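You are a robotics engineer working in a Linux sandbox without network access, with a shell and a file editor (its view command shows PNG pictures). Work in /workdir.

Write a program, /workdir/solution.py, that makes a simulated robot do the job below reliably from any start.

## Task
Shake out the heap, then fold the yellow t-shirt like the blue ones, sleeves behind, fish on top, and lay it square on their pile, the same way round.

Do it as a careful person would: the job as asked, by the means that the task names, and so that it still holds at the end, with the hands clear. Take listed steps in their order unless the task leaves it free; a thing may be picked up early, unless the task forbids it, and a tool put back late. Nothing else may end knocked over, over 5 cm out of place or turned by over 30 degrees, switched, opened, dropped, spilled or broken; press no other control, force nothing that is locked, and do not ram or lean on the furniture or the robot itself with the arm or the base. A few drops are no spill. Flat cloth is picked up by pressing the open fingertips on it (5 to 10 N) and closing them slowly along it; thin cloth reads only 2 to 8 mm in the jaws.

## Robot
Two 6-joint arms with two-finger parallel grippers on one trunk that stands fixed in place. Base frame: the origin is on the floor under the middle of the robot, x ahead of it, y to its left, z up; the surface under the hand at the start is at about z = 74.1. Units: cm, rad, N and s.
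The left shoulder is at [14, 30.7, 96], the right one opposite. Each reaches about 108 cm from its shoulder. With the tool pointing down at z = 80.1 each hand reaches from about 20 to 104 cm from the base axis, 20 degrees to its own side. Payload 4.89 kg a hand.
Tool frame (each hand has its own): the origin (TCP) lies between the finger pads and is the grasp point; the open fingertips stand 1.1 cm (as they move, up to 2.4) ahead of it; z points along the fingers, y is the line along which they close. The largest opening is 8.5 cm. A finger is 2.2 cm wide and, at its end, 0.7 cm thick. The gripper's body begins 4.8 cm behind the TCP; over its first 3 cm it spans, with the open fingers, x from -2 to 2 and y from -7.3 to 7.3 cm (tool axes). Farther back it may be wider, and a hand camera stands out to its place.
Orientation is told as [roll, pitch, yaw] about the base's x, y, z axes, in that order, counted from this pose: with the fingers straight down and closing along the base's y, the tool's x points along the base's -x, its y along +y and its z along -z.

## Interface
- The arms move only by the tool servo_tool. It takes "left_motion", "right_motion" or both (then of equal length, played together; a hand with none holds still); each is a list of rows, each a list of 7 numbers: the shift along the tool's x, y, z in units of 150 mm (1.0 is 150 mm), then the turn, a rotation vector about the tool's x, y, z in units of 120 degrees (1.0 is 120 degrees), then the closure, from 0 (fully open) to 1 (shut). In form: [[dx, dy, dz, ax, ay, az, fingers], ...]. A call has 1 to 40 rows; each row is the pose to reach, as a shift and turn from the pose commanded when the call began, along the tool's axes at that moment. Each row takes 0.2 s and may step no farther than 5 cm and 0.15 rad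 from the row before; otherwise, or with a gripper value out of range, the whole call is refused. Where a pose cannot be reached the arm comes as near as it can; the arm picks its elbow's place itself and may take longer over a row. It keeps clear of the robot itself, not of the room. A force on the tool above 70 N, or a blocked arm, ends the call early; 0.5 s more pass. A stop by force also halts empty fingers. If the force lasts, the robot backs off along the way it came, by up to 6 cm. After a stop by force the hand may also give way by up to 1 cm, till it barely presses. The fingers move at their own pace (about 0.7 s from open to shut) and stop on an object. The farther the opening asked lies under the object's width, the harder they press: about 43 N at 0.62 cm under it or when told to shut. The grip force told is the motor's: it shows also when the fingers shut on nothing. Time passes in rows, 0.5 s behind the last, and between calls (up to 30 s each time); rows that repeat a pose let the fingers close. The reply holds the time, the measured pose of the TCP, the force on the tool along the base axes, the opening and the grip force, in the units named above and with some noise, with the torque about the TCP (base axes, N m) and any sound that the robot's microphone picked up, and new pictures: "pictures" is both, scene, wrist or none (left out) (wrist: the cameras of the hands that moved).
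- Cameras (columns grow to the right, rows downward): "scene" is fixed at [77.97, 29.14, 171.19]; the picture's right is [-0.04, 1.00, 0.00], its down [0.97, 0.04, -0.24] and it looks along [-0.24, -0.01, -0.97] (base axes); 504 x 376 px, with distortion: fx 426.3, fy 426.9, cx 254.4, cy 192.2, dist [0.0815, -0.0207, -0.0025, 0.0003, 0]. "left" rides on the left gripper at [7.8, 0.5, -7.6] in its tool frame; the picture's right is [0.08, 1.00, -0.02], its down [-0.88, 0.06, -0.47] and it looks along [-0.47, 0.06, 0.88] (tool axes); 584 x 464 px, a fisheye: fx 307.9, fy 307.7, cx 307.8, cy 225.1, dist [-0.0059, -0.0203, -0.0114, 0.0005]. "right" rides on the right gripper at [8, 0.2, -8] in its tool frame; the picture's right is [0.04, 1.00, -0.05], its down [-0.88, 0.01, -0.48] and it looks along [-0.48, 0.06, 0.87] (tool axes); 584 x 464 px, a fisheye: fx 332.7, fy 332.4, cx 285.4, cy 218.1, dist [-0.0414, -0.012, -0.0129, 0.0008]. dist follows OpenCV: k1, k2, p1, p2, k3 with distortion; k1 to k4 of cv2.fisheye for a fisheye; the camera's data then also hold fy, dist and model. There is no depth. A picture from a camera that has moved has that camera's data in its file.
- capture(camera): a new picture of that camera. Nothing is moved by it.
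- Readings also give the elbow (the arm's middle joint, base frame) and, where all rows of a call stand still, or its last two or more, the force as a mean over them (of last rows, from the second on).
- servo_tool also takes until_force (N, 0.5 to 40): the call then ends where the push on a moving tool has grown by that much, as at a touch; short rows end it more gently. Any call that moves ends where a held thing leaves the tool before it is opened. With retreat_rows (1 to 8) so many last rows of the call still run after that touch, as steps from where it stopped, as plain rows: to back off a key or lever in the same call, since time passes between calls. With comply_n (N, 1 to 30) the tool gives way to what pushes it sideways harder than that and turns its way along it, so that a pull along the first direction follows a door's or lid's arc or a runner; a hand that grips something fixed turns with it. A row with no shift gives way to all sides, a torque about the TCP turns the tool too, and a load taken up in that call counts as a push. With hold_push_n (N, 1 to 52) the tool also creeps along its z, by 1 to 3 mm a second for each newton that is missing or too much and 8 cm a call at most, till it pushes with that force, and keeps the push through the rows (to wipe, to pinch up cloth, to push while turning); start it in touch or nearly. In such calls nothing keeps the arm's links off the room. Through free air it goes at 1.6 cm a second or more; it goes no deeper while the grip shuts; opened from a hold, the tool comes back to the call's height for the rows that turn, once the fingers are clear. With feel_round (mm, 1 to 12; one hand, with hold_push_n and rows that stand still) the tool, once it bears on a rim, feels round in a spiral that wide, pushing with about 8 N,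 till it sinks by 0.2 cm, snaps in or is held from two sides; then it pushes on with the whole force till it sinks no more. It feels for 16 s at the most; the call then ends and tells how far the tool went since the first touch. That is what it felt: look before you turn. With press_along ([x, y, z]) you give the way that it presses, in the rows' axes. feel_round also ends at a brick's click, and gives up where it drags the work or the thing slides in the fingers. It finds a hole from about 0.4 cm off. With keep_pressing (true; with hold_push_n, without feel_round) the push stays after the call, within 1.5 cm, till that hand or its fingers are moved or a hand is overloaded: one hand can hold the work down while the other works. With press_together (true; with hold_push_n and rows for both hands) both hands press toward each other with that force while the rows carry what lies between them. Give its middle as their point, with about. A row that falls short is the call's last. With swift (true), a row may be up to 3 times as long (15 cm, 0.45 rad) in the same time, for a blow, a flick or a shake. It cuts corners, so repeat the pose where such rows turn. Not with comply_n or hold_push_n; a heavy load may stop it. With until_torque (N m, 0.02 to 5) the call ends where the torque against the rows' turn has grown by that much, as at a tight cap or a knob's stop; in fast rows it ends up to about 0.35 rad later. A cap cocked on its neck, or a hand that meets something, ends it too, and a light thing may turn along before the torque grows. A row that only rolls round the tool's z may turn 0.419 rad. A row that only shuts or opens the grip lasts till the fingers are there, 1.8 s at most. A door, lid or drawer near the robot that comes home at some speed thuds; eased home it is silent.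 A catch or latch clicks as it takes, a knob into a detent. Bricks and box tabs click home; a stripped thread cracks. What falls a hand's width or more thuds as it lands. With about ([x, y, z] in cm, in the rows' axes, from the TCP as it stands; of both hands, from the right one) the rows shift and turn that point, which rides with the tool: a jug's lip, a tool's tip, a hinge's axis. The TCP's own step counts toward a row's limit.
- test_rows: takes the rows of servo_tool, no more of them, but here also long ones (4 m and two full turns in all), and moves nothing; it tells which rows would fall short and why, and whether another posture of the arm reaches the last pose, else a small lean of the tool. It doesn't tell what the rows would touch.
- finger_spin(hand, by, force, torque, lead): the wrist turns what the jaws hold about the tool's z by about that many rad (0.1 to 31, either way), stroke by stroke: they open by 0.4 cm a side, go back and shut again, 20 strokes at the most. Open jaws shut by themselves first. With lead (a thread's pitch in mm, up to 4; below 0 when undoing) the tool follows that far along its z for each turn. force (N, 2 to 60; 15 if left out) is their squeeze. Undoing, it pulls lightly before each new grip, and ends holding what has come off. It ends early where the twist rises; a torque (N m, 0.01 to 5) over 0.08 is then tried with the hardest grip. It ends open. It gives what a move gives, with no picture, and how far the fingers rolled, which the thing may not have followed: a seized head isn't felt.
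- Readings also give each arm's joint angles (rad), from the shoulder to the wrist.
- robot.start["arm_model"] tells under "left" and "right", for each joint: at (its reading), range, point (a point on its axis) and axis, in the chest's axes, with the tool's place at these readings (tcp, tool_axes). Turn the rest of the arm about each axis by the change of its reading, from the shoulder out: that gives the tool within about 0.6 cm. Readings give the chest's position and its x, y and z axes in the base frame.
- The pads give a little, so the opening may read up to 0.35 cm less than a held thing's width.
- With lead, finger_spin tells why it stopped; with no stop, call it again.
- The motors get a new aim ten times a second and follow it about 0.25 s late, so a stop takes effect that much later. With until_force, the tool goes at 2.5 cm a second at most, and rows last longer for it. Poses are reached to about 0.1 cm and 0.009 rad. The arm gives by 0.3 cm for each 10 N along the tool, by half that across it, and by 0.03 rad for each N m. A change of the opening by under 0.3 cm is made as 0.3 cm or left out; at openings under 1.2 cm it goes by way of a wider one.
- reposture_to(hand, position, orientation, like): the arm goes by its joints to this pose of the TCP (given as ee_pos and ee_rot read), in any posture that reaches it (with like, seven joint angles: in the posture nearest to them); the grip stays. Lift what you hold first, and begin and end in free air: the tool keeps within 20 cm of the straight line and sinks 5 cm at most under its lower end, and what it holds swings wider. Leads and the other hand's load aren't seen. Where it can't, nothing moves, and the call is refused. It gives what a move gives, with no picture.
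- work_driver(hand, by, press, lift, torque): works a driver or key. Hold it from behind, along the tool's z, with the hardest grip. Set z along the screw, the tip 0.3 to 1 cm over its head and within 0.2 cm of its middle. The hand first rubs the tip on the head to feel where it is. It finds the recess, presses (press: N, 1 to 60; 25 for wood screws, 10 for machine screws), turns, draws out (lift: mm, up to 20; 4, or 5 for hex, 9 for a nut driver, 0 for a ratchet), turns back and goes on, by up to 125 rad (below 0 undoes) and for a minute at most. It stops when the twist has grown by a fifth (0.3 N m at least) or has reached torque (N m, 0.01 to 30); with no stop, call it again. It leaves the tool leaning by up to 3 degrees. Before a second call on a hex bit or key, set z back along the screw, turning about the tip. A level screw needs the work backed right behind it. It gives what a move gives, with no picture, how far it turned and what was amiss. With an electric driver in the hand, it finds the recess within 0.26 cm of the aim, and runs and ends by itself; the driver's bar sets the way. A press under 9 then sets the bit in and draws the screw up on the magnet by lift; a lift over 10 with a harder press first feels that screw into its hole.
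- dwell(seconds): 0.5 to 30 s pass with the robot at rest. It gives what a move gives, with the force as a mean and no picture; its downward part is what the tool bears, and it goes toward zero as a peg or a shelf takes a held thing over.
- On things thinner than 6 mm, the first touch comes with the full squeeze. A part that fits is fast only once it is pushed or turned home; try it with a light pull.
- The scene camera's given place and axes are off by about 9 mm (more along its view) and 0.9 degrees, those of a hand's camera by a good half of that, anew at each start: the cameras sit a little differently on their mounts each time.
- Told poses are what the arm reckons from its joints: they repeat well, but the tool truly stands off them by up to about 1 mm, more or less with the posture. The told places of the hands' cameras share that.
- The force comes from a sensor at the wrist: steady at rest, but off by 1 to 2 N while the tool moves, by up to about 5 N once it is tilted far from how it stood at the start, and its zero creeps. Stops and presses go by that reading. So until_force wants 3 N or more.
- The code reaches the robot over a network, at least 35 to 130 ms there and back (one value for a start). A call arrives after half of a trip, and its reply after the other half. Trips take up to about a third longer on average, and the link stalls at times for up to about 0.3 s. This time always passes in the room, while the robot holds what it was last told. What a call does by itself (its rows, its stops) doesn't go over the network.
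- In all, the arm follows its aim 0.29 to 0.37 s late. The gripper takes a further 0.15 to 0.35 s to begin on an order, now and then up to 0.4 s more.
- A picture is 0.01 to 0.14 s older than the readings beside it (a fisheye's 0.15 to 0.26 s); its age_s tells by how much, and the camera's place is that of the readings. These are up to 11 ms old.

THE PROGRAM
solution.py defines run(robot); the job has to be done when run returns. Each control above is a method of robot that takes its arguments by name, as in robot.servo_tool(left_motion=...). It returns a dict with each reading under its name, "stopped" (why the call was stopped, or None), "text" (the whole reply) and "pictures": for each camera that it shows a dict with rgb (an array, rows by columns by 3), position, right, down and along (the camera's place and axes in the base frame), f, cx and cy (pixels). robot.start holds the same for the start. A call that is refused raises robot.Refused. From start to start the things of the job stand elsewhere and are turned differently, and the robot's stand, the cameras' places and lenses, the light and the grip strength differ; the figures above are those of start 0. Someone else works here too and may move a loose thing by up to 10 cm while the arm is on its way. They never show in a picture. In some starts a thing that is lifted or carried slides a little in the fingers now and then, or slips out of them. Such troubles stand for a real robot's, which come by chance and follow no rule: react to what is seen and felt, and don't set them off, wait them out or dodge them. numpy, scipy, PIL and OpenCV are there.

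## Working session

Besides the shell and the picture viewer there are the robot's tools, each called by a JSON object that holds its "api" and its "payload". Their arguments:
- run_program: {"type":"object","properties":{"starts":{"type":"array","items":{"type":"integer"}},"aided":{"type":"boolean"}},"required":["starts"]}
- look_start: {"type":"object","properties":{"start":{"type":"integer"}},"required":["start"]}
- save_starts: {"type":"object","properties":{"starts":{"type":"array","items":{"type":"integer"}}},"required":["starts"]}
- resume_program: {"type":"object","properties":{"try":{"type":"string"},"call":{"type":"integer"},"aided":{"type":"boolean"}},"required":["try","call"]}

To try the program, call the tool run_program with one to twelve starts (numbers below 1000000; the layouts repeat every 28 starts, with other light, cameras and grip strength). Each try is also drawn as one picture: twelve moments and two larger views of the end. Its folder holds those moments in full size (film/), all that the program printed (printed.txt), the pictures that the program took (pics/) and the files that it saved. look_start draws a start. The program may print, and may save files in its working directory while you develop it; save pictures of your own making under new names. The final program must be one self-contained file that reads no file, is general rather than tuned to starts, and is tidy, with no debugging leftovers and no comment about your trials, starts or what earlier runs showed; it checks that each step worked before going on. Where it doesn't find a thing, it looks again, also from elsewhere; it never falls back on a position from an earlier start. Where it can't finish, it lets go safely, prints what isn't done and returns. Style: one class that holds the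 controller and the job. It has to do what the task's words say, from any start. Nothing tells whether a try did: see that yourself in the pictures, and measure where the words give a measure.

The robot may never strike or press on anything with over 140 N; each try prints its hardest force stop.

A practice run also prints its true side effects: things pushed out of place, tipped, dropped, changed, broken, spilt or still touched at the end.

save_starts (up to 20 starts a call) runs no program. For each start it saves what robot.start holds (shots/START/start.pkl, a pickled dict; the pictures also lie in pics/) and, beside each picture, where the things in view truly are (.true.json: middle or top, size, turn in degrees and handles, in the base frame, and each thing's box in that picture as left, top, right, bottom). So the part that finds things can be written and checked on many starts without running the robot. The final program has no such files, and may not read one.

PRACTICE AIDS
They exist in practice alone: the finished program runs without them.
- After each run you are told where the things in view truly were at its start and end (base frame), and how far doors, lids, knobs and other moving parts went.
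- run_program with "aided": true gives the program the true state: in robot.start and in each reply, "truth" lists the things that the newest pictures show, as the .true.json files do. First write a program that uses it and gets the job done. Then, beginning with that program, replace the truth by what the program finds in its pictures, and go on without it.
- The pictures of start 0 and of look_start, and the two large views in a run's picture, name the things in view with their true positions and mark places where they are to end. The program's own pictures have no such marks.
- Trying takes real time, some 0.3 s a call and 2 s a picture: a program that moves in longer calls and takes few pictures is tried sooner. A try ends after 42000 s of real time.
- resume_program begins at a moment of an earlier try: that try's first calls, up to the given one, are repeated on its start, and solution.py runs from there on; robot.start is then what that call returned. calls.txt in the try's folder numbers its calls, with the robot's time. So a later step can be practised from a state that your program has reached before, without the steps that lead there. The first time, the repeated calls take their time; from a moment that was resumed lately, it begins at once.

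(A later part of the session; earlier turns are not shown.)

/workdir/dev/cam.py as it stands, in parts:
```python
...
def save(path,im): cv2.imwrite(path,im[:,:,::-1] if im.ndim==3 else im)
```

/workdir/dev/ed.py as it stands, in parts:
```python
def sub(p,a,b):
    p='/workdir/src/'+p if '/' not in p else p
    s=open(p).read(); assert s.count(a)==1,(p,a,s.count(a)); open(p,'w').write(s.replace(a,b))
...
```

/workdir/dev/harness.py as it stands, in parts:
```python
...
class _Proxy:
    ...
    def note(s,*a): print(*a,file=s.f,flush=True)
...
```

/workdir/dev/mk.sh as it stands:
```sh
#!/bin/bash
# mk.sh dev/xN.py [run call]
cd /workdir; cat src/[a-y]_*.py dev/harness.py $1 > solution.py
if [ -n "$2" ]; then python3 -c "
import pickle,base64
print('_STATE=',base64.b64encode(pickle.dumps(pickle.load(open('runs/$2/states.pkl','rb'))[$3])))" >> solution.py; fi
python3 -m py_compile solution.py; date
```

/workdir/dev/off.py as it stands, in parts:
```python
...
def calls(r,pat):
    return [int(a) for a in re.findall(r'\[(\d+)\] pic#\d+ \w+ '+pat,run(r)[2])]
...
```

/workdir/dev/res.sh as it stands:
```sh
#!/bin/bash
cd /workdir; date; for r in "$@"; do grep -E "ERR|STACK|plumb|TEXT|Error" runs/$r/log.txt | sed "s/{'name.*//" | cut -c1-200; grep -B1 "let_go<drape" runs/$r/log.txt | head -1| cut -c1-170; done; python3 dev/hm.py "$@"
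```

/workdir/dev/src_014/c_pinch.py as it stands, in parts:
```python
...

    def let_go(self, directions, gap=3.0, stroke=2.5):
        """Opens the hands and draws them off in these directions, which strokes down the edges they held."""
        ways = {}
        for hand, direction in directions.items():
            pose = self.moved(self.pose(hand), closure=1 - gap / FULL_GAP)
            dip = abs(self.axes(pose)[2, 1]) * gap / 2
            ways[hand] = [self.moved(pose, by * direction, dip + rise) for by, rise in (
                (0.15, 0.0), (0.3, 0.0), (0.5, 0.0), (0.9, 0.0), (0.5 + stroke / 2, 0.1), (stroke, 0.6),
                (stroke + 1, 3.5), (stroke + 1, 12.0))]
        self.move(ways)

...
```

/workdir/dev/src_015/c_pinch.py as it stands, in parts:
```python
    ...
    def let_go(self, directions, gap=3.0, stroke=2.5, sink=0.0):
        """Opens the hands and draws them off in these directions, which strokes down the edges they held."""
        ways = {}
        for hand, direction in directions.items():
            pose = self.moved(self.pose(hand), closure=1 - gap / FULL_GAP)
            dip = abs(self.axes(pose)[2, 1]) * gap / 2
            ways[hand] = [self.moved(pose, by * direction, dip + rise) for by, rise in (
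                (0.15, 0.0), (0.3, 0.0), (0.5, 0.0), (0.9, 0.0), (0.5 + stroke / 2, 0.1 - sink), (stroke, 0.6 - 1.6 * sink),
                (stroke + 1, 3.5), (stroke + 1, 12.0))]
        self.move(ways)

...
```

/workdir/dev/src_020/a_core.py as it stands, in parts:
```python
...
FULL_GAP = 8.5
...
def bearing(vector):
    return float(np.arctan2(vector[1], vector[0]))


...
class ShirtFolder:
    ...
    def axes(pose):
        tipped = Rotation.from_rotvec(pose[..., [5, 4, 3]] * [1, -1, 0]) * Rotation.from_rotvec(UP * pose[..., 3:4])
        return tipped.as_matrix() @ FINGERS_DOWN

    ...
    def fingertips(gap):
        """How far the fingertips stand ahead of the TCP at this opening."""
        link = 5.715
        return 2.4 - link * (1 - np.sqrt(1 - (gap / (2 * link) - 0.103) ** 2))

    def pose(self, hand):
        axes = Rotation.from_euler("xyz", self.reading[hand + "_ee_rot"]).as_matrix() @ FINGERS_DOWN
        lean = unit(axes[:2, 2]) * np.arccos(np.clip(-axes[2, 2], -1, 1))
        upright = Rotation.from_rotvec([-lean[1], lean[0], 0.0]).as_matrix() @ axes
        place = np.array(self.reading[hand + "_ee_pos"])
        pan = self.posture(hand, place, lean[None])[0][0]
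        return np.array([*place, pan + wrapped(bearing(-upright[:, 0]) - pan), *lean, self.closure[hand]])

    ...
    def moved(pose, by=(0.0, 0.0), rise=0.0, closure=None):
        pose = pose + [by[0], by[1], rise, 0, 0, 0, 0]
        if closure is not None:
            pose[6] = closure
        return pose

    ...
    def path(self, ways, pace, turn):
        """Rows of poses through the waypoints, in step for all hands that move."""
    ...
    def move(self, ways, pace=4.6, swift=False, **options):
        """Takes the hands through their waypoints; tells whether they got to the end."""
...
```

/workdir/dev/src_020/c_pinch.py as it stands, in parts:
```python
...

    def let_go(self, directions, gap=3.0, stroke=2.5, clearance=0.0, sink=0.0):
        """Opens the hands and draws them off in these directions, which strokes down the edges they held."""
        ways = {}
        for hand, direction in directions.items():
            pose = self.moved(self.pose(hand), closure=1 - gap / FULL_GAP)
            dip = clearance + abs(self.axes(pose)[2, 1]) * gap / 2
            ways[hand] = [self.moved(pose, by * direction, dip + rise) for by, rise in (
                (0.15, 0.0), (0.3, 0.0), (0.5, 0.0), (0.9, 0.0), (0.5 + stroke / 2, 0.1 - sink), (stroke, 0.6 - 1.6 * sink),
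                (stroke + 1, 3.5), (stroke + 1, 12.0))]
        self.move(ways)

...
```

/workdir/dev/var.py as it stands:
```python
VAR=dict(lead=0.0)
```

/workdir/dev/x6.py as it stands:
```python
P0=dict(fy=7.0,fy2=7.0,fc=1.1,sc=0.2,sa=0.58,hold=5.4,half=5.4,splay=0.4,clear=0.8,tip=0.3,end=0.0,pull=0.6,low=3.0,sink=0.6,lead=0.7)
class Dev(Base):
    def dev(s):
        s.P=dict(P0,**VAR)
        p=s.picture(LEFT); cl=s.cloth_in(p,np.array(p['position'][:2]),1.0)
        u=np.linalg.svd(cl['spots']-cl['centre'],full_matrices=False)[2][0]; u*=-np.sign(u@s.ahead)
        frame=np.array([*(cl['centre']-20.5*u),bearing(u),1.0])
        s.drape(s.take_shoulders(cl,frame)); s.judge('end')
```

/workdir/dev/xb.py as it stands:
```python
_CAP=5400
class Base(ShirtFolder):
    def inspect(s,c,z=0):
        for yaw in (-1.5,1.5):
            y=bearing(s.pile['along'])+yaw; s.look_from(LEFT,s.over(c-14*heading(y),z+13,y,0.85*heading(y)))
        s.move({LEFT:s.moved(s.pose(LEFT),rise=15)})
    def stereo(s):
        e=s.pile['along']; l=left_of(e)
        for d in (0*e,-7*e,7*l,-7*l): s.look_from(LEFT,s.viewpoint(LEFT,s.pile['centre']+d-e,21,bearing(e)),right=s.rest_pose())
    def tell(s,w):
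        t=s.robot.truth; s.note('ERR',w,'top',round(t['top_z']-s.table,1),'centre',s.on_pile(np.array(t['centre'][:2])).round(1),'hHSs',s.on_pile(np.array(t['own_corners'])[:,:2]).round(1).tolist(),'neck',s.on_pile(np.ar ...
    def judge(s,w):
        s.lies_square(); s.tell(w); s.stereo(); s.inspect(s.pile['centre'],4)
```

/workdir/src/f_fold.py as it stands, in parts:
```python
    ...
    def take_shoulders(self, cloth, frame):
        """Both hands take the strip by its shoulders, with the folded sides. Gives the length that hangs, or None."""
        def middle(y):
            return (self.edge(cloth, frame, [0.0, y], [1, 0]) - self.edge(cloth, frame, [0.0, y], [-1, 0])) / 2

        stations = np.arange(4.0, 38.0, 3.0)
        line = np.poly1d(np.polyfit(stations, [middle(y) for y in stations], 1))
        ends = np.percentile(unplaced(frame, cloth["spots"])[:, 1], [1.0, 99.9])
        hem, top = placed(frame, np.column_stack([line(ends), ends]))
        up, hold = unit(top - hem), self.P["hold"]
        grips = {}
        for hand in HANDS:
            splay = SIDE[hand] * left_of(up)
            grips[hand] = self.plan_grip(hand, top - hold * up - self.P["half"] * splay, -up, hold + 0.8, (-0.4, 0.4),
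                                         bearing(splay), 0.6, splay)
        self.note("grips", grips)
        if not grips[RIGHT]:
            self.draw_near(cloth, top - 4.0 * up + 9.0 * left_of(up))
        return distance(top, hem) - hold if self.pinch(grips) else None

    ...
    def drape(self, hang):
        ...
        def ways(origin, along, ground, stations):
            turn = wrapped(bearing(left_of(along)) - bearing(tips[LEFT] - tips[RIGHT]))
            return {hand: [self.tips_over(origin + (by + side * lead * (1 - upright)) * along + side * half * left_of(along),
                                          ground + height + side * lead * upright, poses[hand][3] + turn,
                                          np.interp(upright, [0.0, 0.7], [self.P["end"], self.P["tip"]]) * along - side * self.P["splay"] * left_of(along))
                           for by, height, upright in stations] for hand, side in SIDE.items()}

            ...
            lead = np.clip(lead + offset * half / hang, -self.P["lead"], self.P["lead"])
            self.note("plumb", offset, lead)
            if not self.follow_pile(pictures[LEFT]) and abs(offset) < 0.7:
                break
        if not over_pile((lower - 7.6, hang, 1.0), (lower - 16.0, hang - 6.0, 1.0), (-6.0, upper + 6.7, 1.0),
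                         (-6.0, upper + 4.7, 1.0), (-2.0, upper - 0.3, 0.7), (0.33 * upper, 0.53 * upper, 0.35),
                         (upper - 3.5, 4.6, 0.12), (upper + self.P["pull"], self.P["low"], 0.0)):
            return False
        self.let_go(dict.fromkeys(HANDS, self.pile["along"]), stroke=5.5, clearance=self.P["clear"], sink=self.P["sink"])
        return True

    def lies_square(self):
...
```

View /workdir/v/b.png

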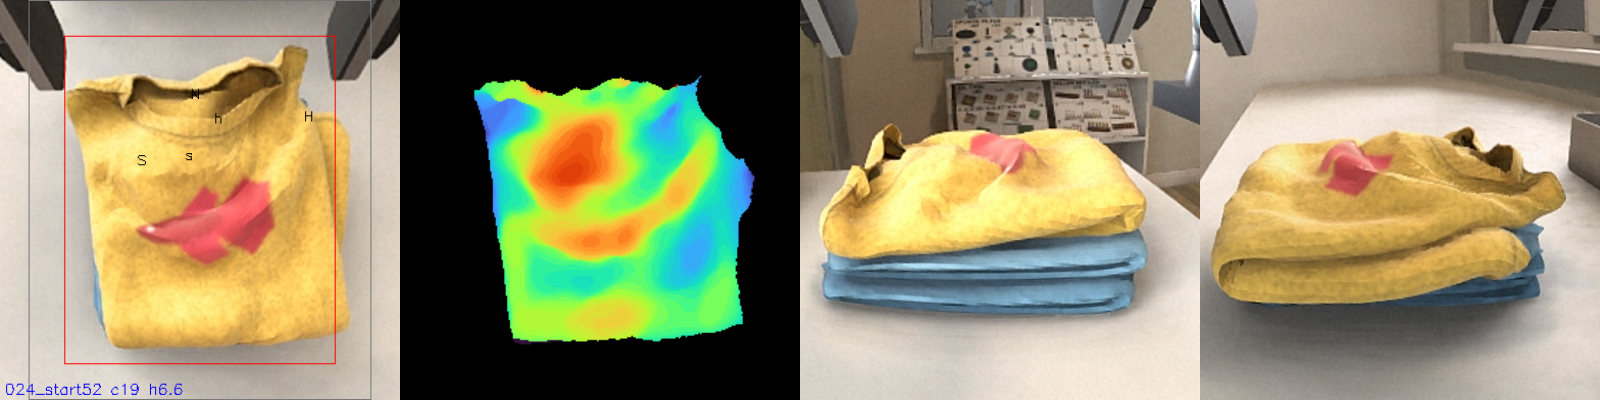

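View /workdir/v/a.png

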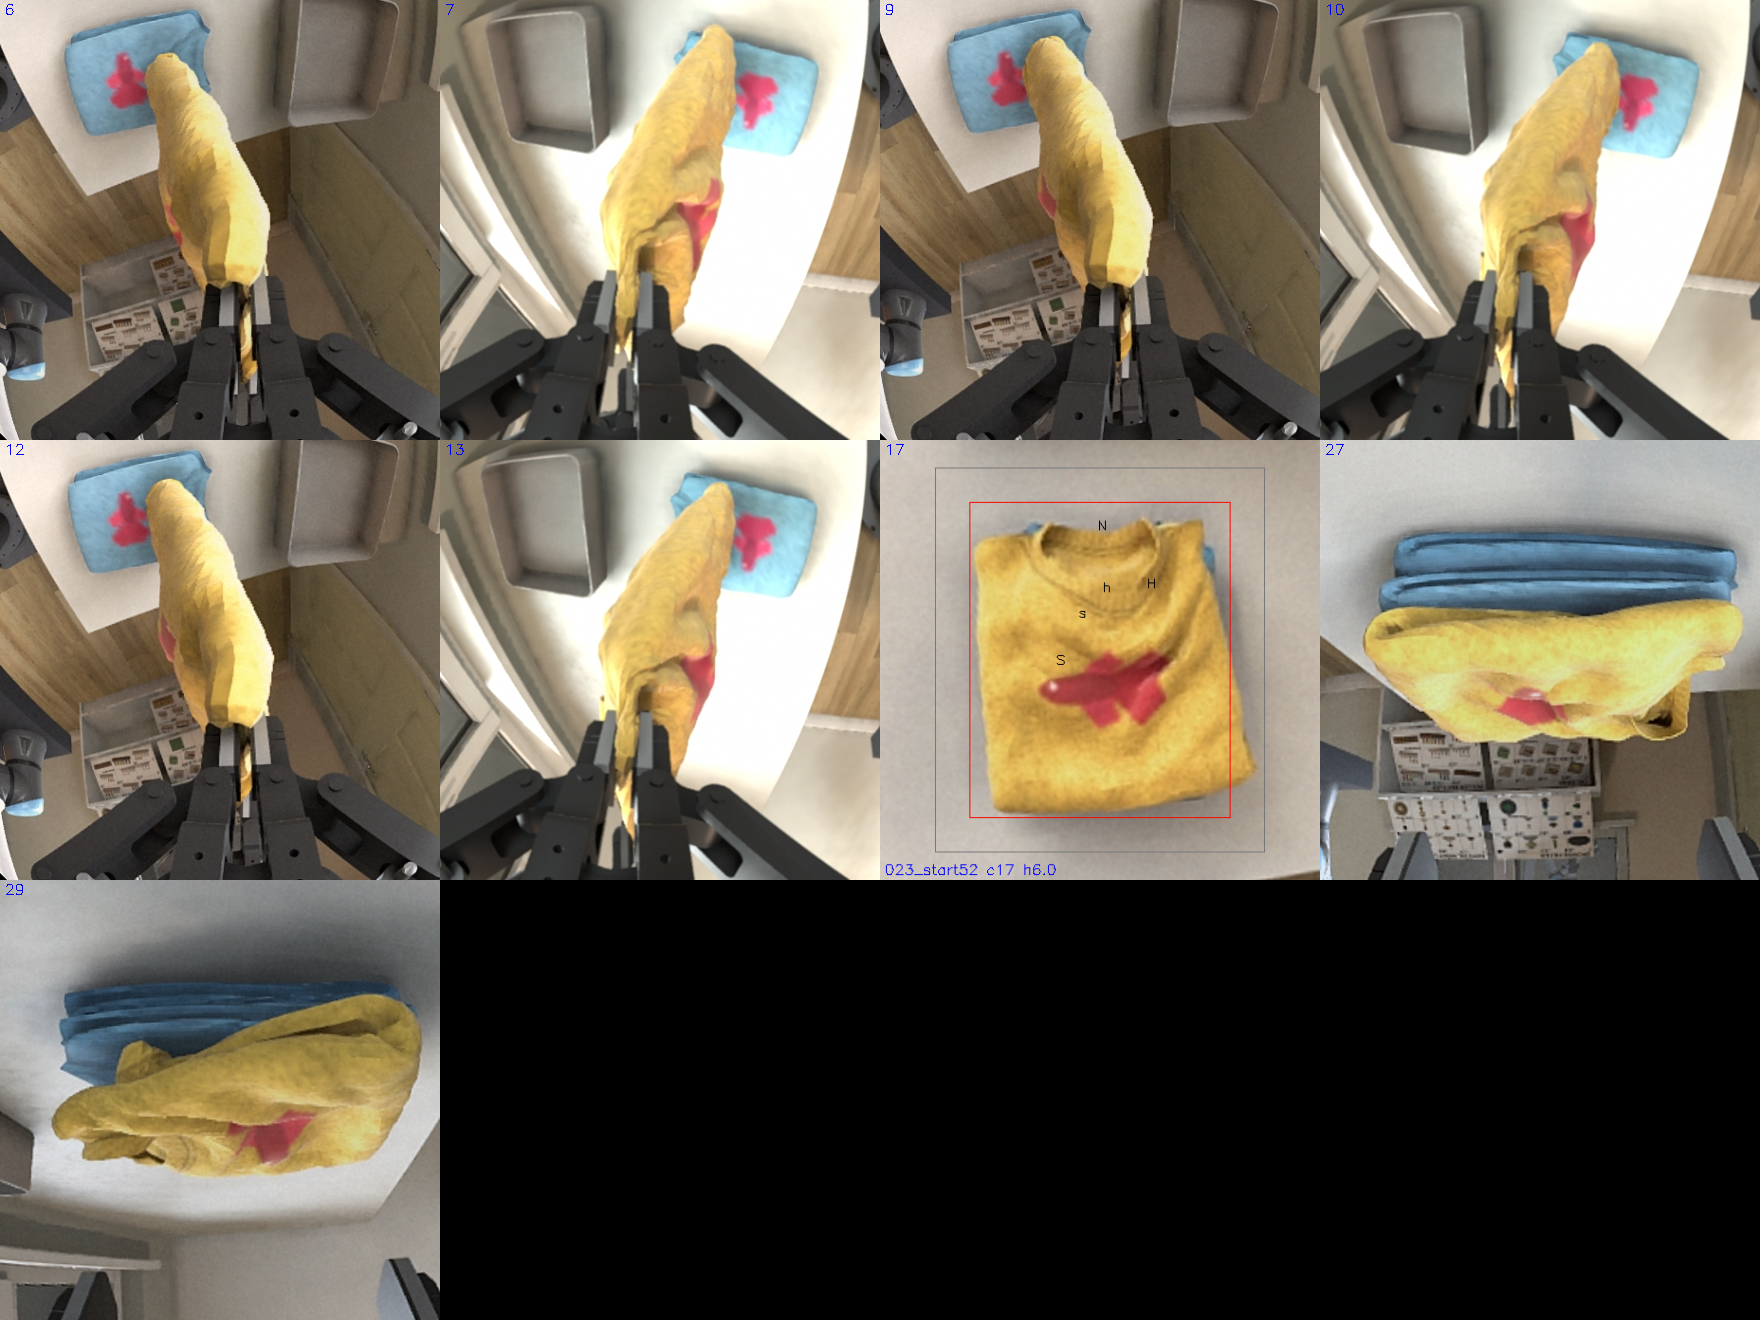

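```bash
cd /workdir; cat > dev/x5.py <<'EOF'
class Dev(Base):
    def dev(s):
        e=s.pile['along']; ways={}
        for h in HANDS:
            p=s.pose(h); z=(p[:3]+s.fingertips(0)*s.axes(p)[:,2])[2]-s.table-s.pile['height']
            ways[h]=[s.moved(p,by*e,hh-z,1-GAP/FULL_GAP) for by,hh in PROF]
        s.note('ERR pile height',s.pile['height']); s.move(ways); s.judge('end')
EOF
echo "GAP=3.0;PROF=[(0.2,3.6),(0,3.8),(-.3,3.8),(-.5,2.0),(.5,2.0),(1.7,2.0),(2.0,3.4),(3.5,3.2),(5.5,2.2),(7.5,2.0),(8,6),(8,15)]" > dev/var.py; dev/mk.sh "dev/xb.py dev/var.py dev/x5.py" 024_start52 14; sed -n 143,145p runs/024_start52/calls.txt
```

```text
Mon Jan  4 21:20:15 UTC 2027
143 312.3 s capture
144 316.2 s servo_tool
145 318.7 s servo_tool
```

{"api": "resume_program", "payload": {"try": "024_start52", "call": 144, "aided": true}}

```text
start 52: the program ran to its end; ended at 343 s after 16 calls; force stops 0; side effects: none; picture: runs/025_start52/film.png
truly, at the start (base frame, cm): yellow t-shirt middle [69.3, 42.7, 77.8], its own corners (two of the hem, then the upper outer ends) [[67.4, 44.1, 74.4], [68.8, 38.7, 74.4], [77.0, 41.5, 77.2], [61.9, 42.0, 74.3]], the middle of its top edge [71.1, 38.2, 75.9], 16% lying open; folded blue t-shirt middle [60.7, 5.6, 77.3], turned -96.0 degrees; folded blue t-shirt middle [61.7, 5.4, 75.2], turned -98.0 degrees
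truly, at the end (base frame, cm): yellow t-shirt middle [60.3, 4.6, 79.8], its own corners (two of the hem, then the upper outer ends) [[66.2, 3.9, 78.5], [65.8, -2.6, 78.5], [64.0, 9.4, 81.1], [63.9, 6.0, 80.7]], the middle of its top edge [71.1, 4.4, 78.5], 27% lying open; folded blue t-shirt middle [60.7, 5.6, 77.3], turned -96.0 degrees; folded blue t-shirt middle [61.7, 5.4, 75.2], turned -98.0 degrees
```

```bash
cd /workdir; dev/res.sh 024_start52 025_start52
```

```text
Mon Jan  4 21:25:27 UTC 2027
plumb 4.495955768424149 0.0
plumb 4.374721875682234 0.0
plumb 4.374721875682234 0.0
STACKED [[2.0, -0.6], [0.4, -0.3]] [[0.6, 0.3], [1.5, 1.4]] fill 0.84 bare 0.0 fish 0.85 [ 0.6 -0.7] 
ERR end top 9.0 centre [-1.1 -0.3] hHSs [[-1.5, 5.7], [-7.8, 5.7], [4.0, 3.0], [0.6, 3.3]] neck [0.1 7.5] blue [60.7, 5.6, 77.3] -96.0
[14] over_pile<drape rows=16 t=316.2 real=228 | l [67.1, 12.0, 83.6] Fz -0.5 gap 0.45 | r [66.3, -1.5, 83.6] Fz 1.0 gap 0.64 
ERR pile height 4.215000000000003
STACKED [[2.1, -0.5], [-0.1, 0.6]] [[0.8, 0.4], [1.0, 1.5]] fill 0.85 bare 0.0 fish 0.85 [ 0.9 -0.6] 
ERR end top 8.1 centre [-1.1 -0.2] hHSs [[-1.4, 5.7], [-7.9, 5.8], [4.0, 3.1], [0.6, 3.3]] neck [-0.5 10.6] blue [60.7, 5.6, 77.3] -96.0
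024_start52 p5 1.5 p50 2.4 p95 3.6 sd 0.63 slope 0.40 >30: 0.22
025_start52 p5 1.4 p50 2.3 p95 3.6 sd 0.63 slope 0.36 >30: 0.18
```

View /workdir/v/a.png

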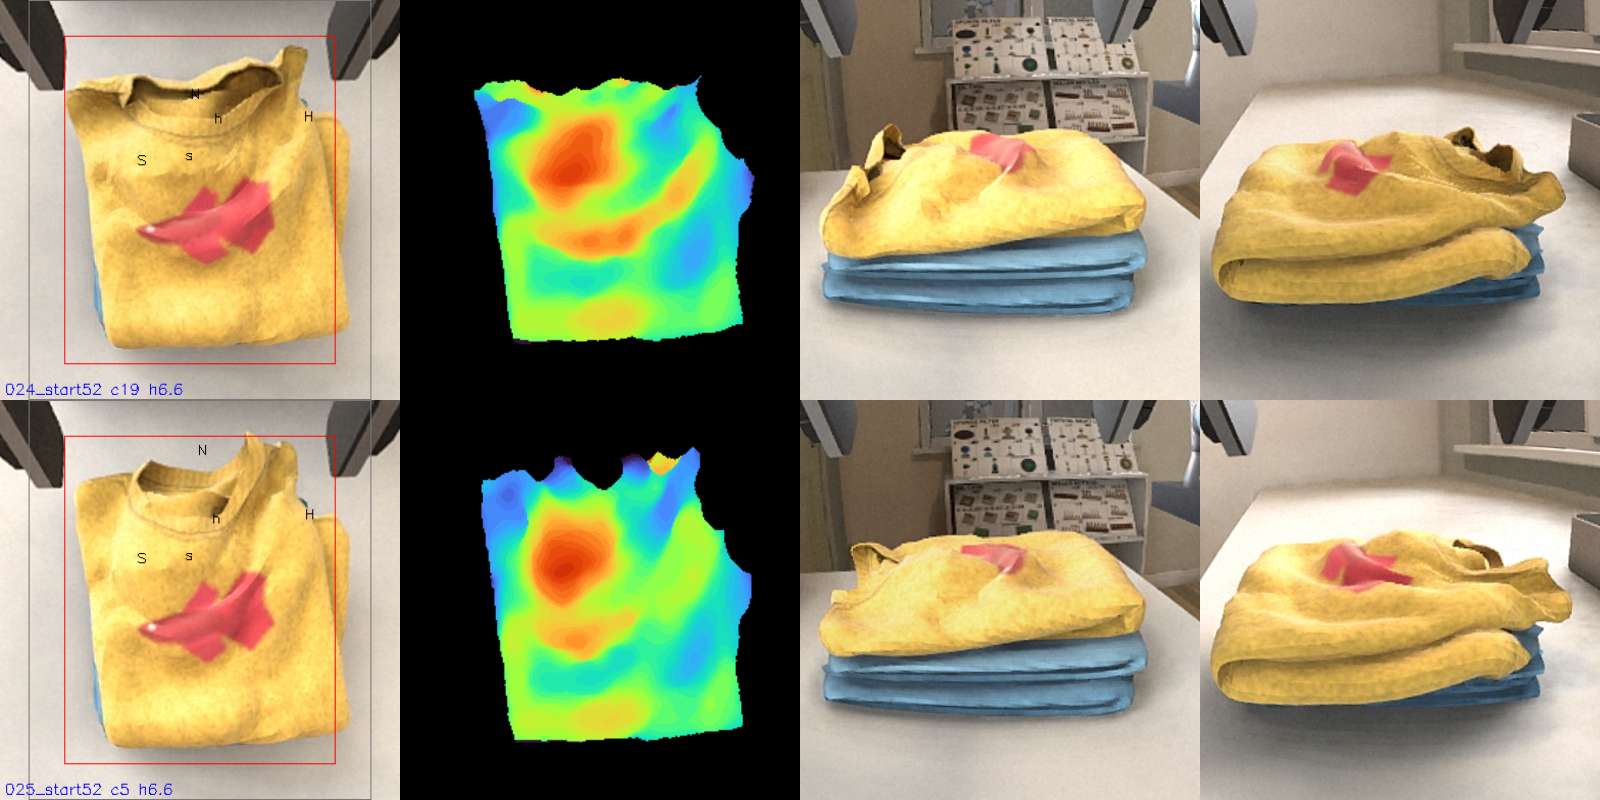

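```bash
cd /workdir; python3 - <<'EOF'
import sys; sys.path.insert(0,'dev')
from ed import *
sub('f_fold.py','''        self.let_go(dict.fromkeys(HANDS, self.pile["along"]), stroke=5.5, clearance=self.P["clear"], sink=self.P["sink"])
        return True
''','''        self.release_collar()
        return True

    def release_collar(self):
        """Opens the hands, draws the shirt's front taut and strokes its collar down, too briefly to drag it."""
        stroke = ((0.2, 0.6), (0.0, 0.8), (-0.3, 0.8), (-0.5, -1.0), (0.5, -1.0), (1.5, -1.0), (1.8, 0.7), (3.5, 0.4),
                  (5.5, -0.7), (7.5, -1.0), (8.0, 12.0))
        self.move({hand: [self.moved(self.pose(hand), by * self.pile["along"], rise, 0.65) for by, rise in stroke]
                   for hand in HANDS})
''')
sub('f_fold.py','''bearing(splay), 0.6, splay)''','''bearing(splay), self.P["thick"], splay)''')
sub('c_pinch.py','''stroke=2.5, clearance=0.0, sink=0.0):''','''stroke=2.5):''')
sub('c_pinch.py','''dip = clearance + abs(''','''dip = abs(''')
sub('c_pinch.py','''(0.5 + stroke / 2, 0.1 - sink), (stroke, 0.6 - 1.6 * sink),''','''(0.5 + stroke / 2, 0.1), (stroke, 0.6),''')
sub('/workdir/dev/x6.py','lead=0.7)','lead=0.7,thick=0.6)')
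EOF
cat >> dev/hm.py <<'EOF'
  ims=[]
  for r in sys.argv[1:]:
    for c in calls(r,'drape')[-2:]: ims.append(cv2.resize(at(r,c)[1]['rgb'][:380,110:490],(N,N)))
  if ims:
    a=cv2.imread('v/a.png')[...,::-1]; ims+=[ims[0]*0]*(-len(ims)%4); save('v/a.png',np.vstack([a]+[np.hstack(ims[i:i+4]) for i in range(0,len(ims),4)]))
EOF
echo "VAR=dict(thick=0.2)" > dev/var.py; dev/mk.sh "dev/xb.py dev/var.py dev/x6.py" 020_start52 130
```

```text
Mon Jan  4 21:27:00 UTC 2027
```

{"api": "resume_program", "payload": {"try": "020_start52", "call": 130, "aided": true}}

```text
start 52: the program ran to its end; ended at 341 s after 30 calls; force stops 0; side effects: none; picture: runs/026_start52/film.png
truly, at the start (base frame, cm): yellow t-shirt middle [69.3, 42.7, 77.8], its own corners (two of the hem, then the upper outer ends) [[67.4, 44.1, 74.4], [68.8, 38.7, 74.4], [77.0, 41.5, 77.2], [61.9, 42.0, 74.3]], the middle of its top edge [71.1, 38.2, 75.9], 16% lying open; folded blue t-shirt middle [60.7, 5.6, 77.3], turned -96.0 degrees; folded blue t-shirt middle [61.7, 5.4, 75.2], turned -98.0 degrees
truly, at the end (base frame, cm): yellow t-shirt middle [60.1, 5.3, 79.8], its own corners (two of the hem, then the upper outer ends) [[66.2, 3.1, 78.5], [66.2, 1.7, 78.5], [63.8, 9.7, 81.0], [63.8, 3.8, 80.0]], the middle of its top edge [71.4, 4.7, 78.5], 26% lying open; folded blue t-shirt middle [60.7, 5.6, 77.3], turned -96.0 degrees; folded blue t-shirt middle [61.7, 5.4, 75.2], turned -98.0 degrees
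```

```bash
cd /workdir; echo "VAR=dict(hold=4.2,thick=0.3)" > dev/var.py; dev/mk.sh "dev/xb.py dev/var.py dev/x6.py" 020_start52 130
```

```text
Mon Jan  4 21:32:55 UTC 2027
```

{"api": "resume_program", "payload": {"try": "020_start52", "call": 130, "aided": true}}

```text
start 52: the program ran to its end; ended at 340 s after 24 calls; force stops 0; side effects: none; picture: runs/027_start52/film.png
truly, at the start (base frame, cm): yellow t-shirt middle [69.3, 42.7, 77.8], its own corners (two of the hem, then the upper outer ends) [[67.4, 44.1, 74.4], [68.8, 38.7, 74.4], [77.0, 41.5, 77.2], [61.9, 42.0, 74.3]], the middle of its top edge [71.1, 38.2, 75.9], 16% lying open; folded blue t-shirt middle [60.7, 5.6, 77.3], turned -96.0 degrees; folded blue t-shirt middle [61.7, 5.4, 75.2], turned -98.0 degrees
truly, at the end (base frame, cm): yellow t-shirt middle [59.5, 5.6, 78.9], its own corners (two of the hem, then the upper outer ends) [[68.1, 15.3, 77.9], [65.8, -3.7, 78.9], [62.9, 8.8, 79.1], [57.5, 22.8, 74.3]], the middle of its top edge [72.3, 5.7, 78.5], 38% lying open; folded blue t-shirt middle [60.7, 5.6, 77.3], turned -96.0 degrees; folded blue t-shirt middle [61.7, 5.4, 75.2], turned -98.0 degrees
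```

```bash
cd /workdir; dev/res.sh 026_start52 027_start52
```

```text
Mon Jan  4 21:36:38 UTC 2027
plumb 3.791360282484322 0.6023580707434004
plumb 1.216583025141273 0.7
plumb 1.0321011555207615 0.7
STACKED [[0.8, -0.1], [0.4, 0.1]] [[1.0, 0.3], [0.9, 0.7]] fill 0.87 bare 0.0 fish 0.9 [0.6 0.1] 
ERR end top 8.1 centre [-0.4 -0.5] hHSs [[-2.2, 5.8], [-3.5, 5.9], [4.2, 2.9], [-1.6, 3.3]] neck [-0.2 10.8] blue [60.7, 5.6, 77.3] -96.0
plumb 0.0 0.0
STACKED [[2.9, 0.4], [6.7, 1.6]] [[1.6, 0.6], [3.3, 2.4]] fill 0.74 bare 0.0 fish 0.82 [ 1.3 -1.9] 
ERR end top 7.2 centre [-0.2 -1.1] hHSs [[10.2, 6.8], [-9.0, 5.9], [3.3, 2.1], [16.8, -4.4]] neck [ 0.9 11.7] blue [60.7, 5.6, 77.3] -96.0
026_start52 p5 1.1 p50 2.4 p95 3.4 sd 0.72 slope 0.38 >30: 0.18
027_start52 p5 0.5 p50 1.6 p95 2.5 sd 0.68 slope 0.38 >30: 0.19
```

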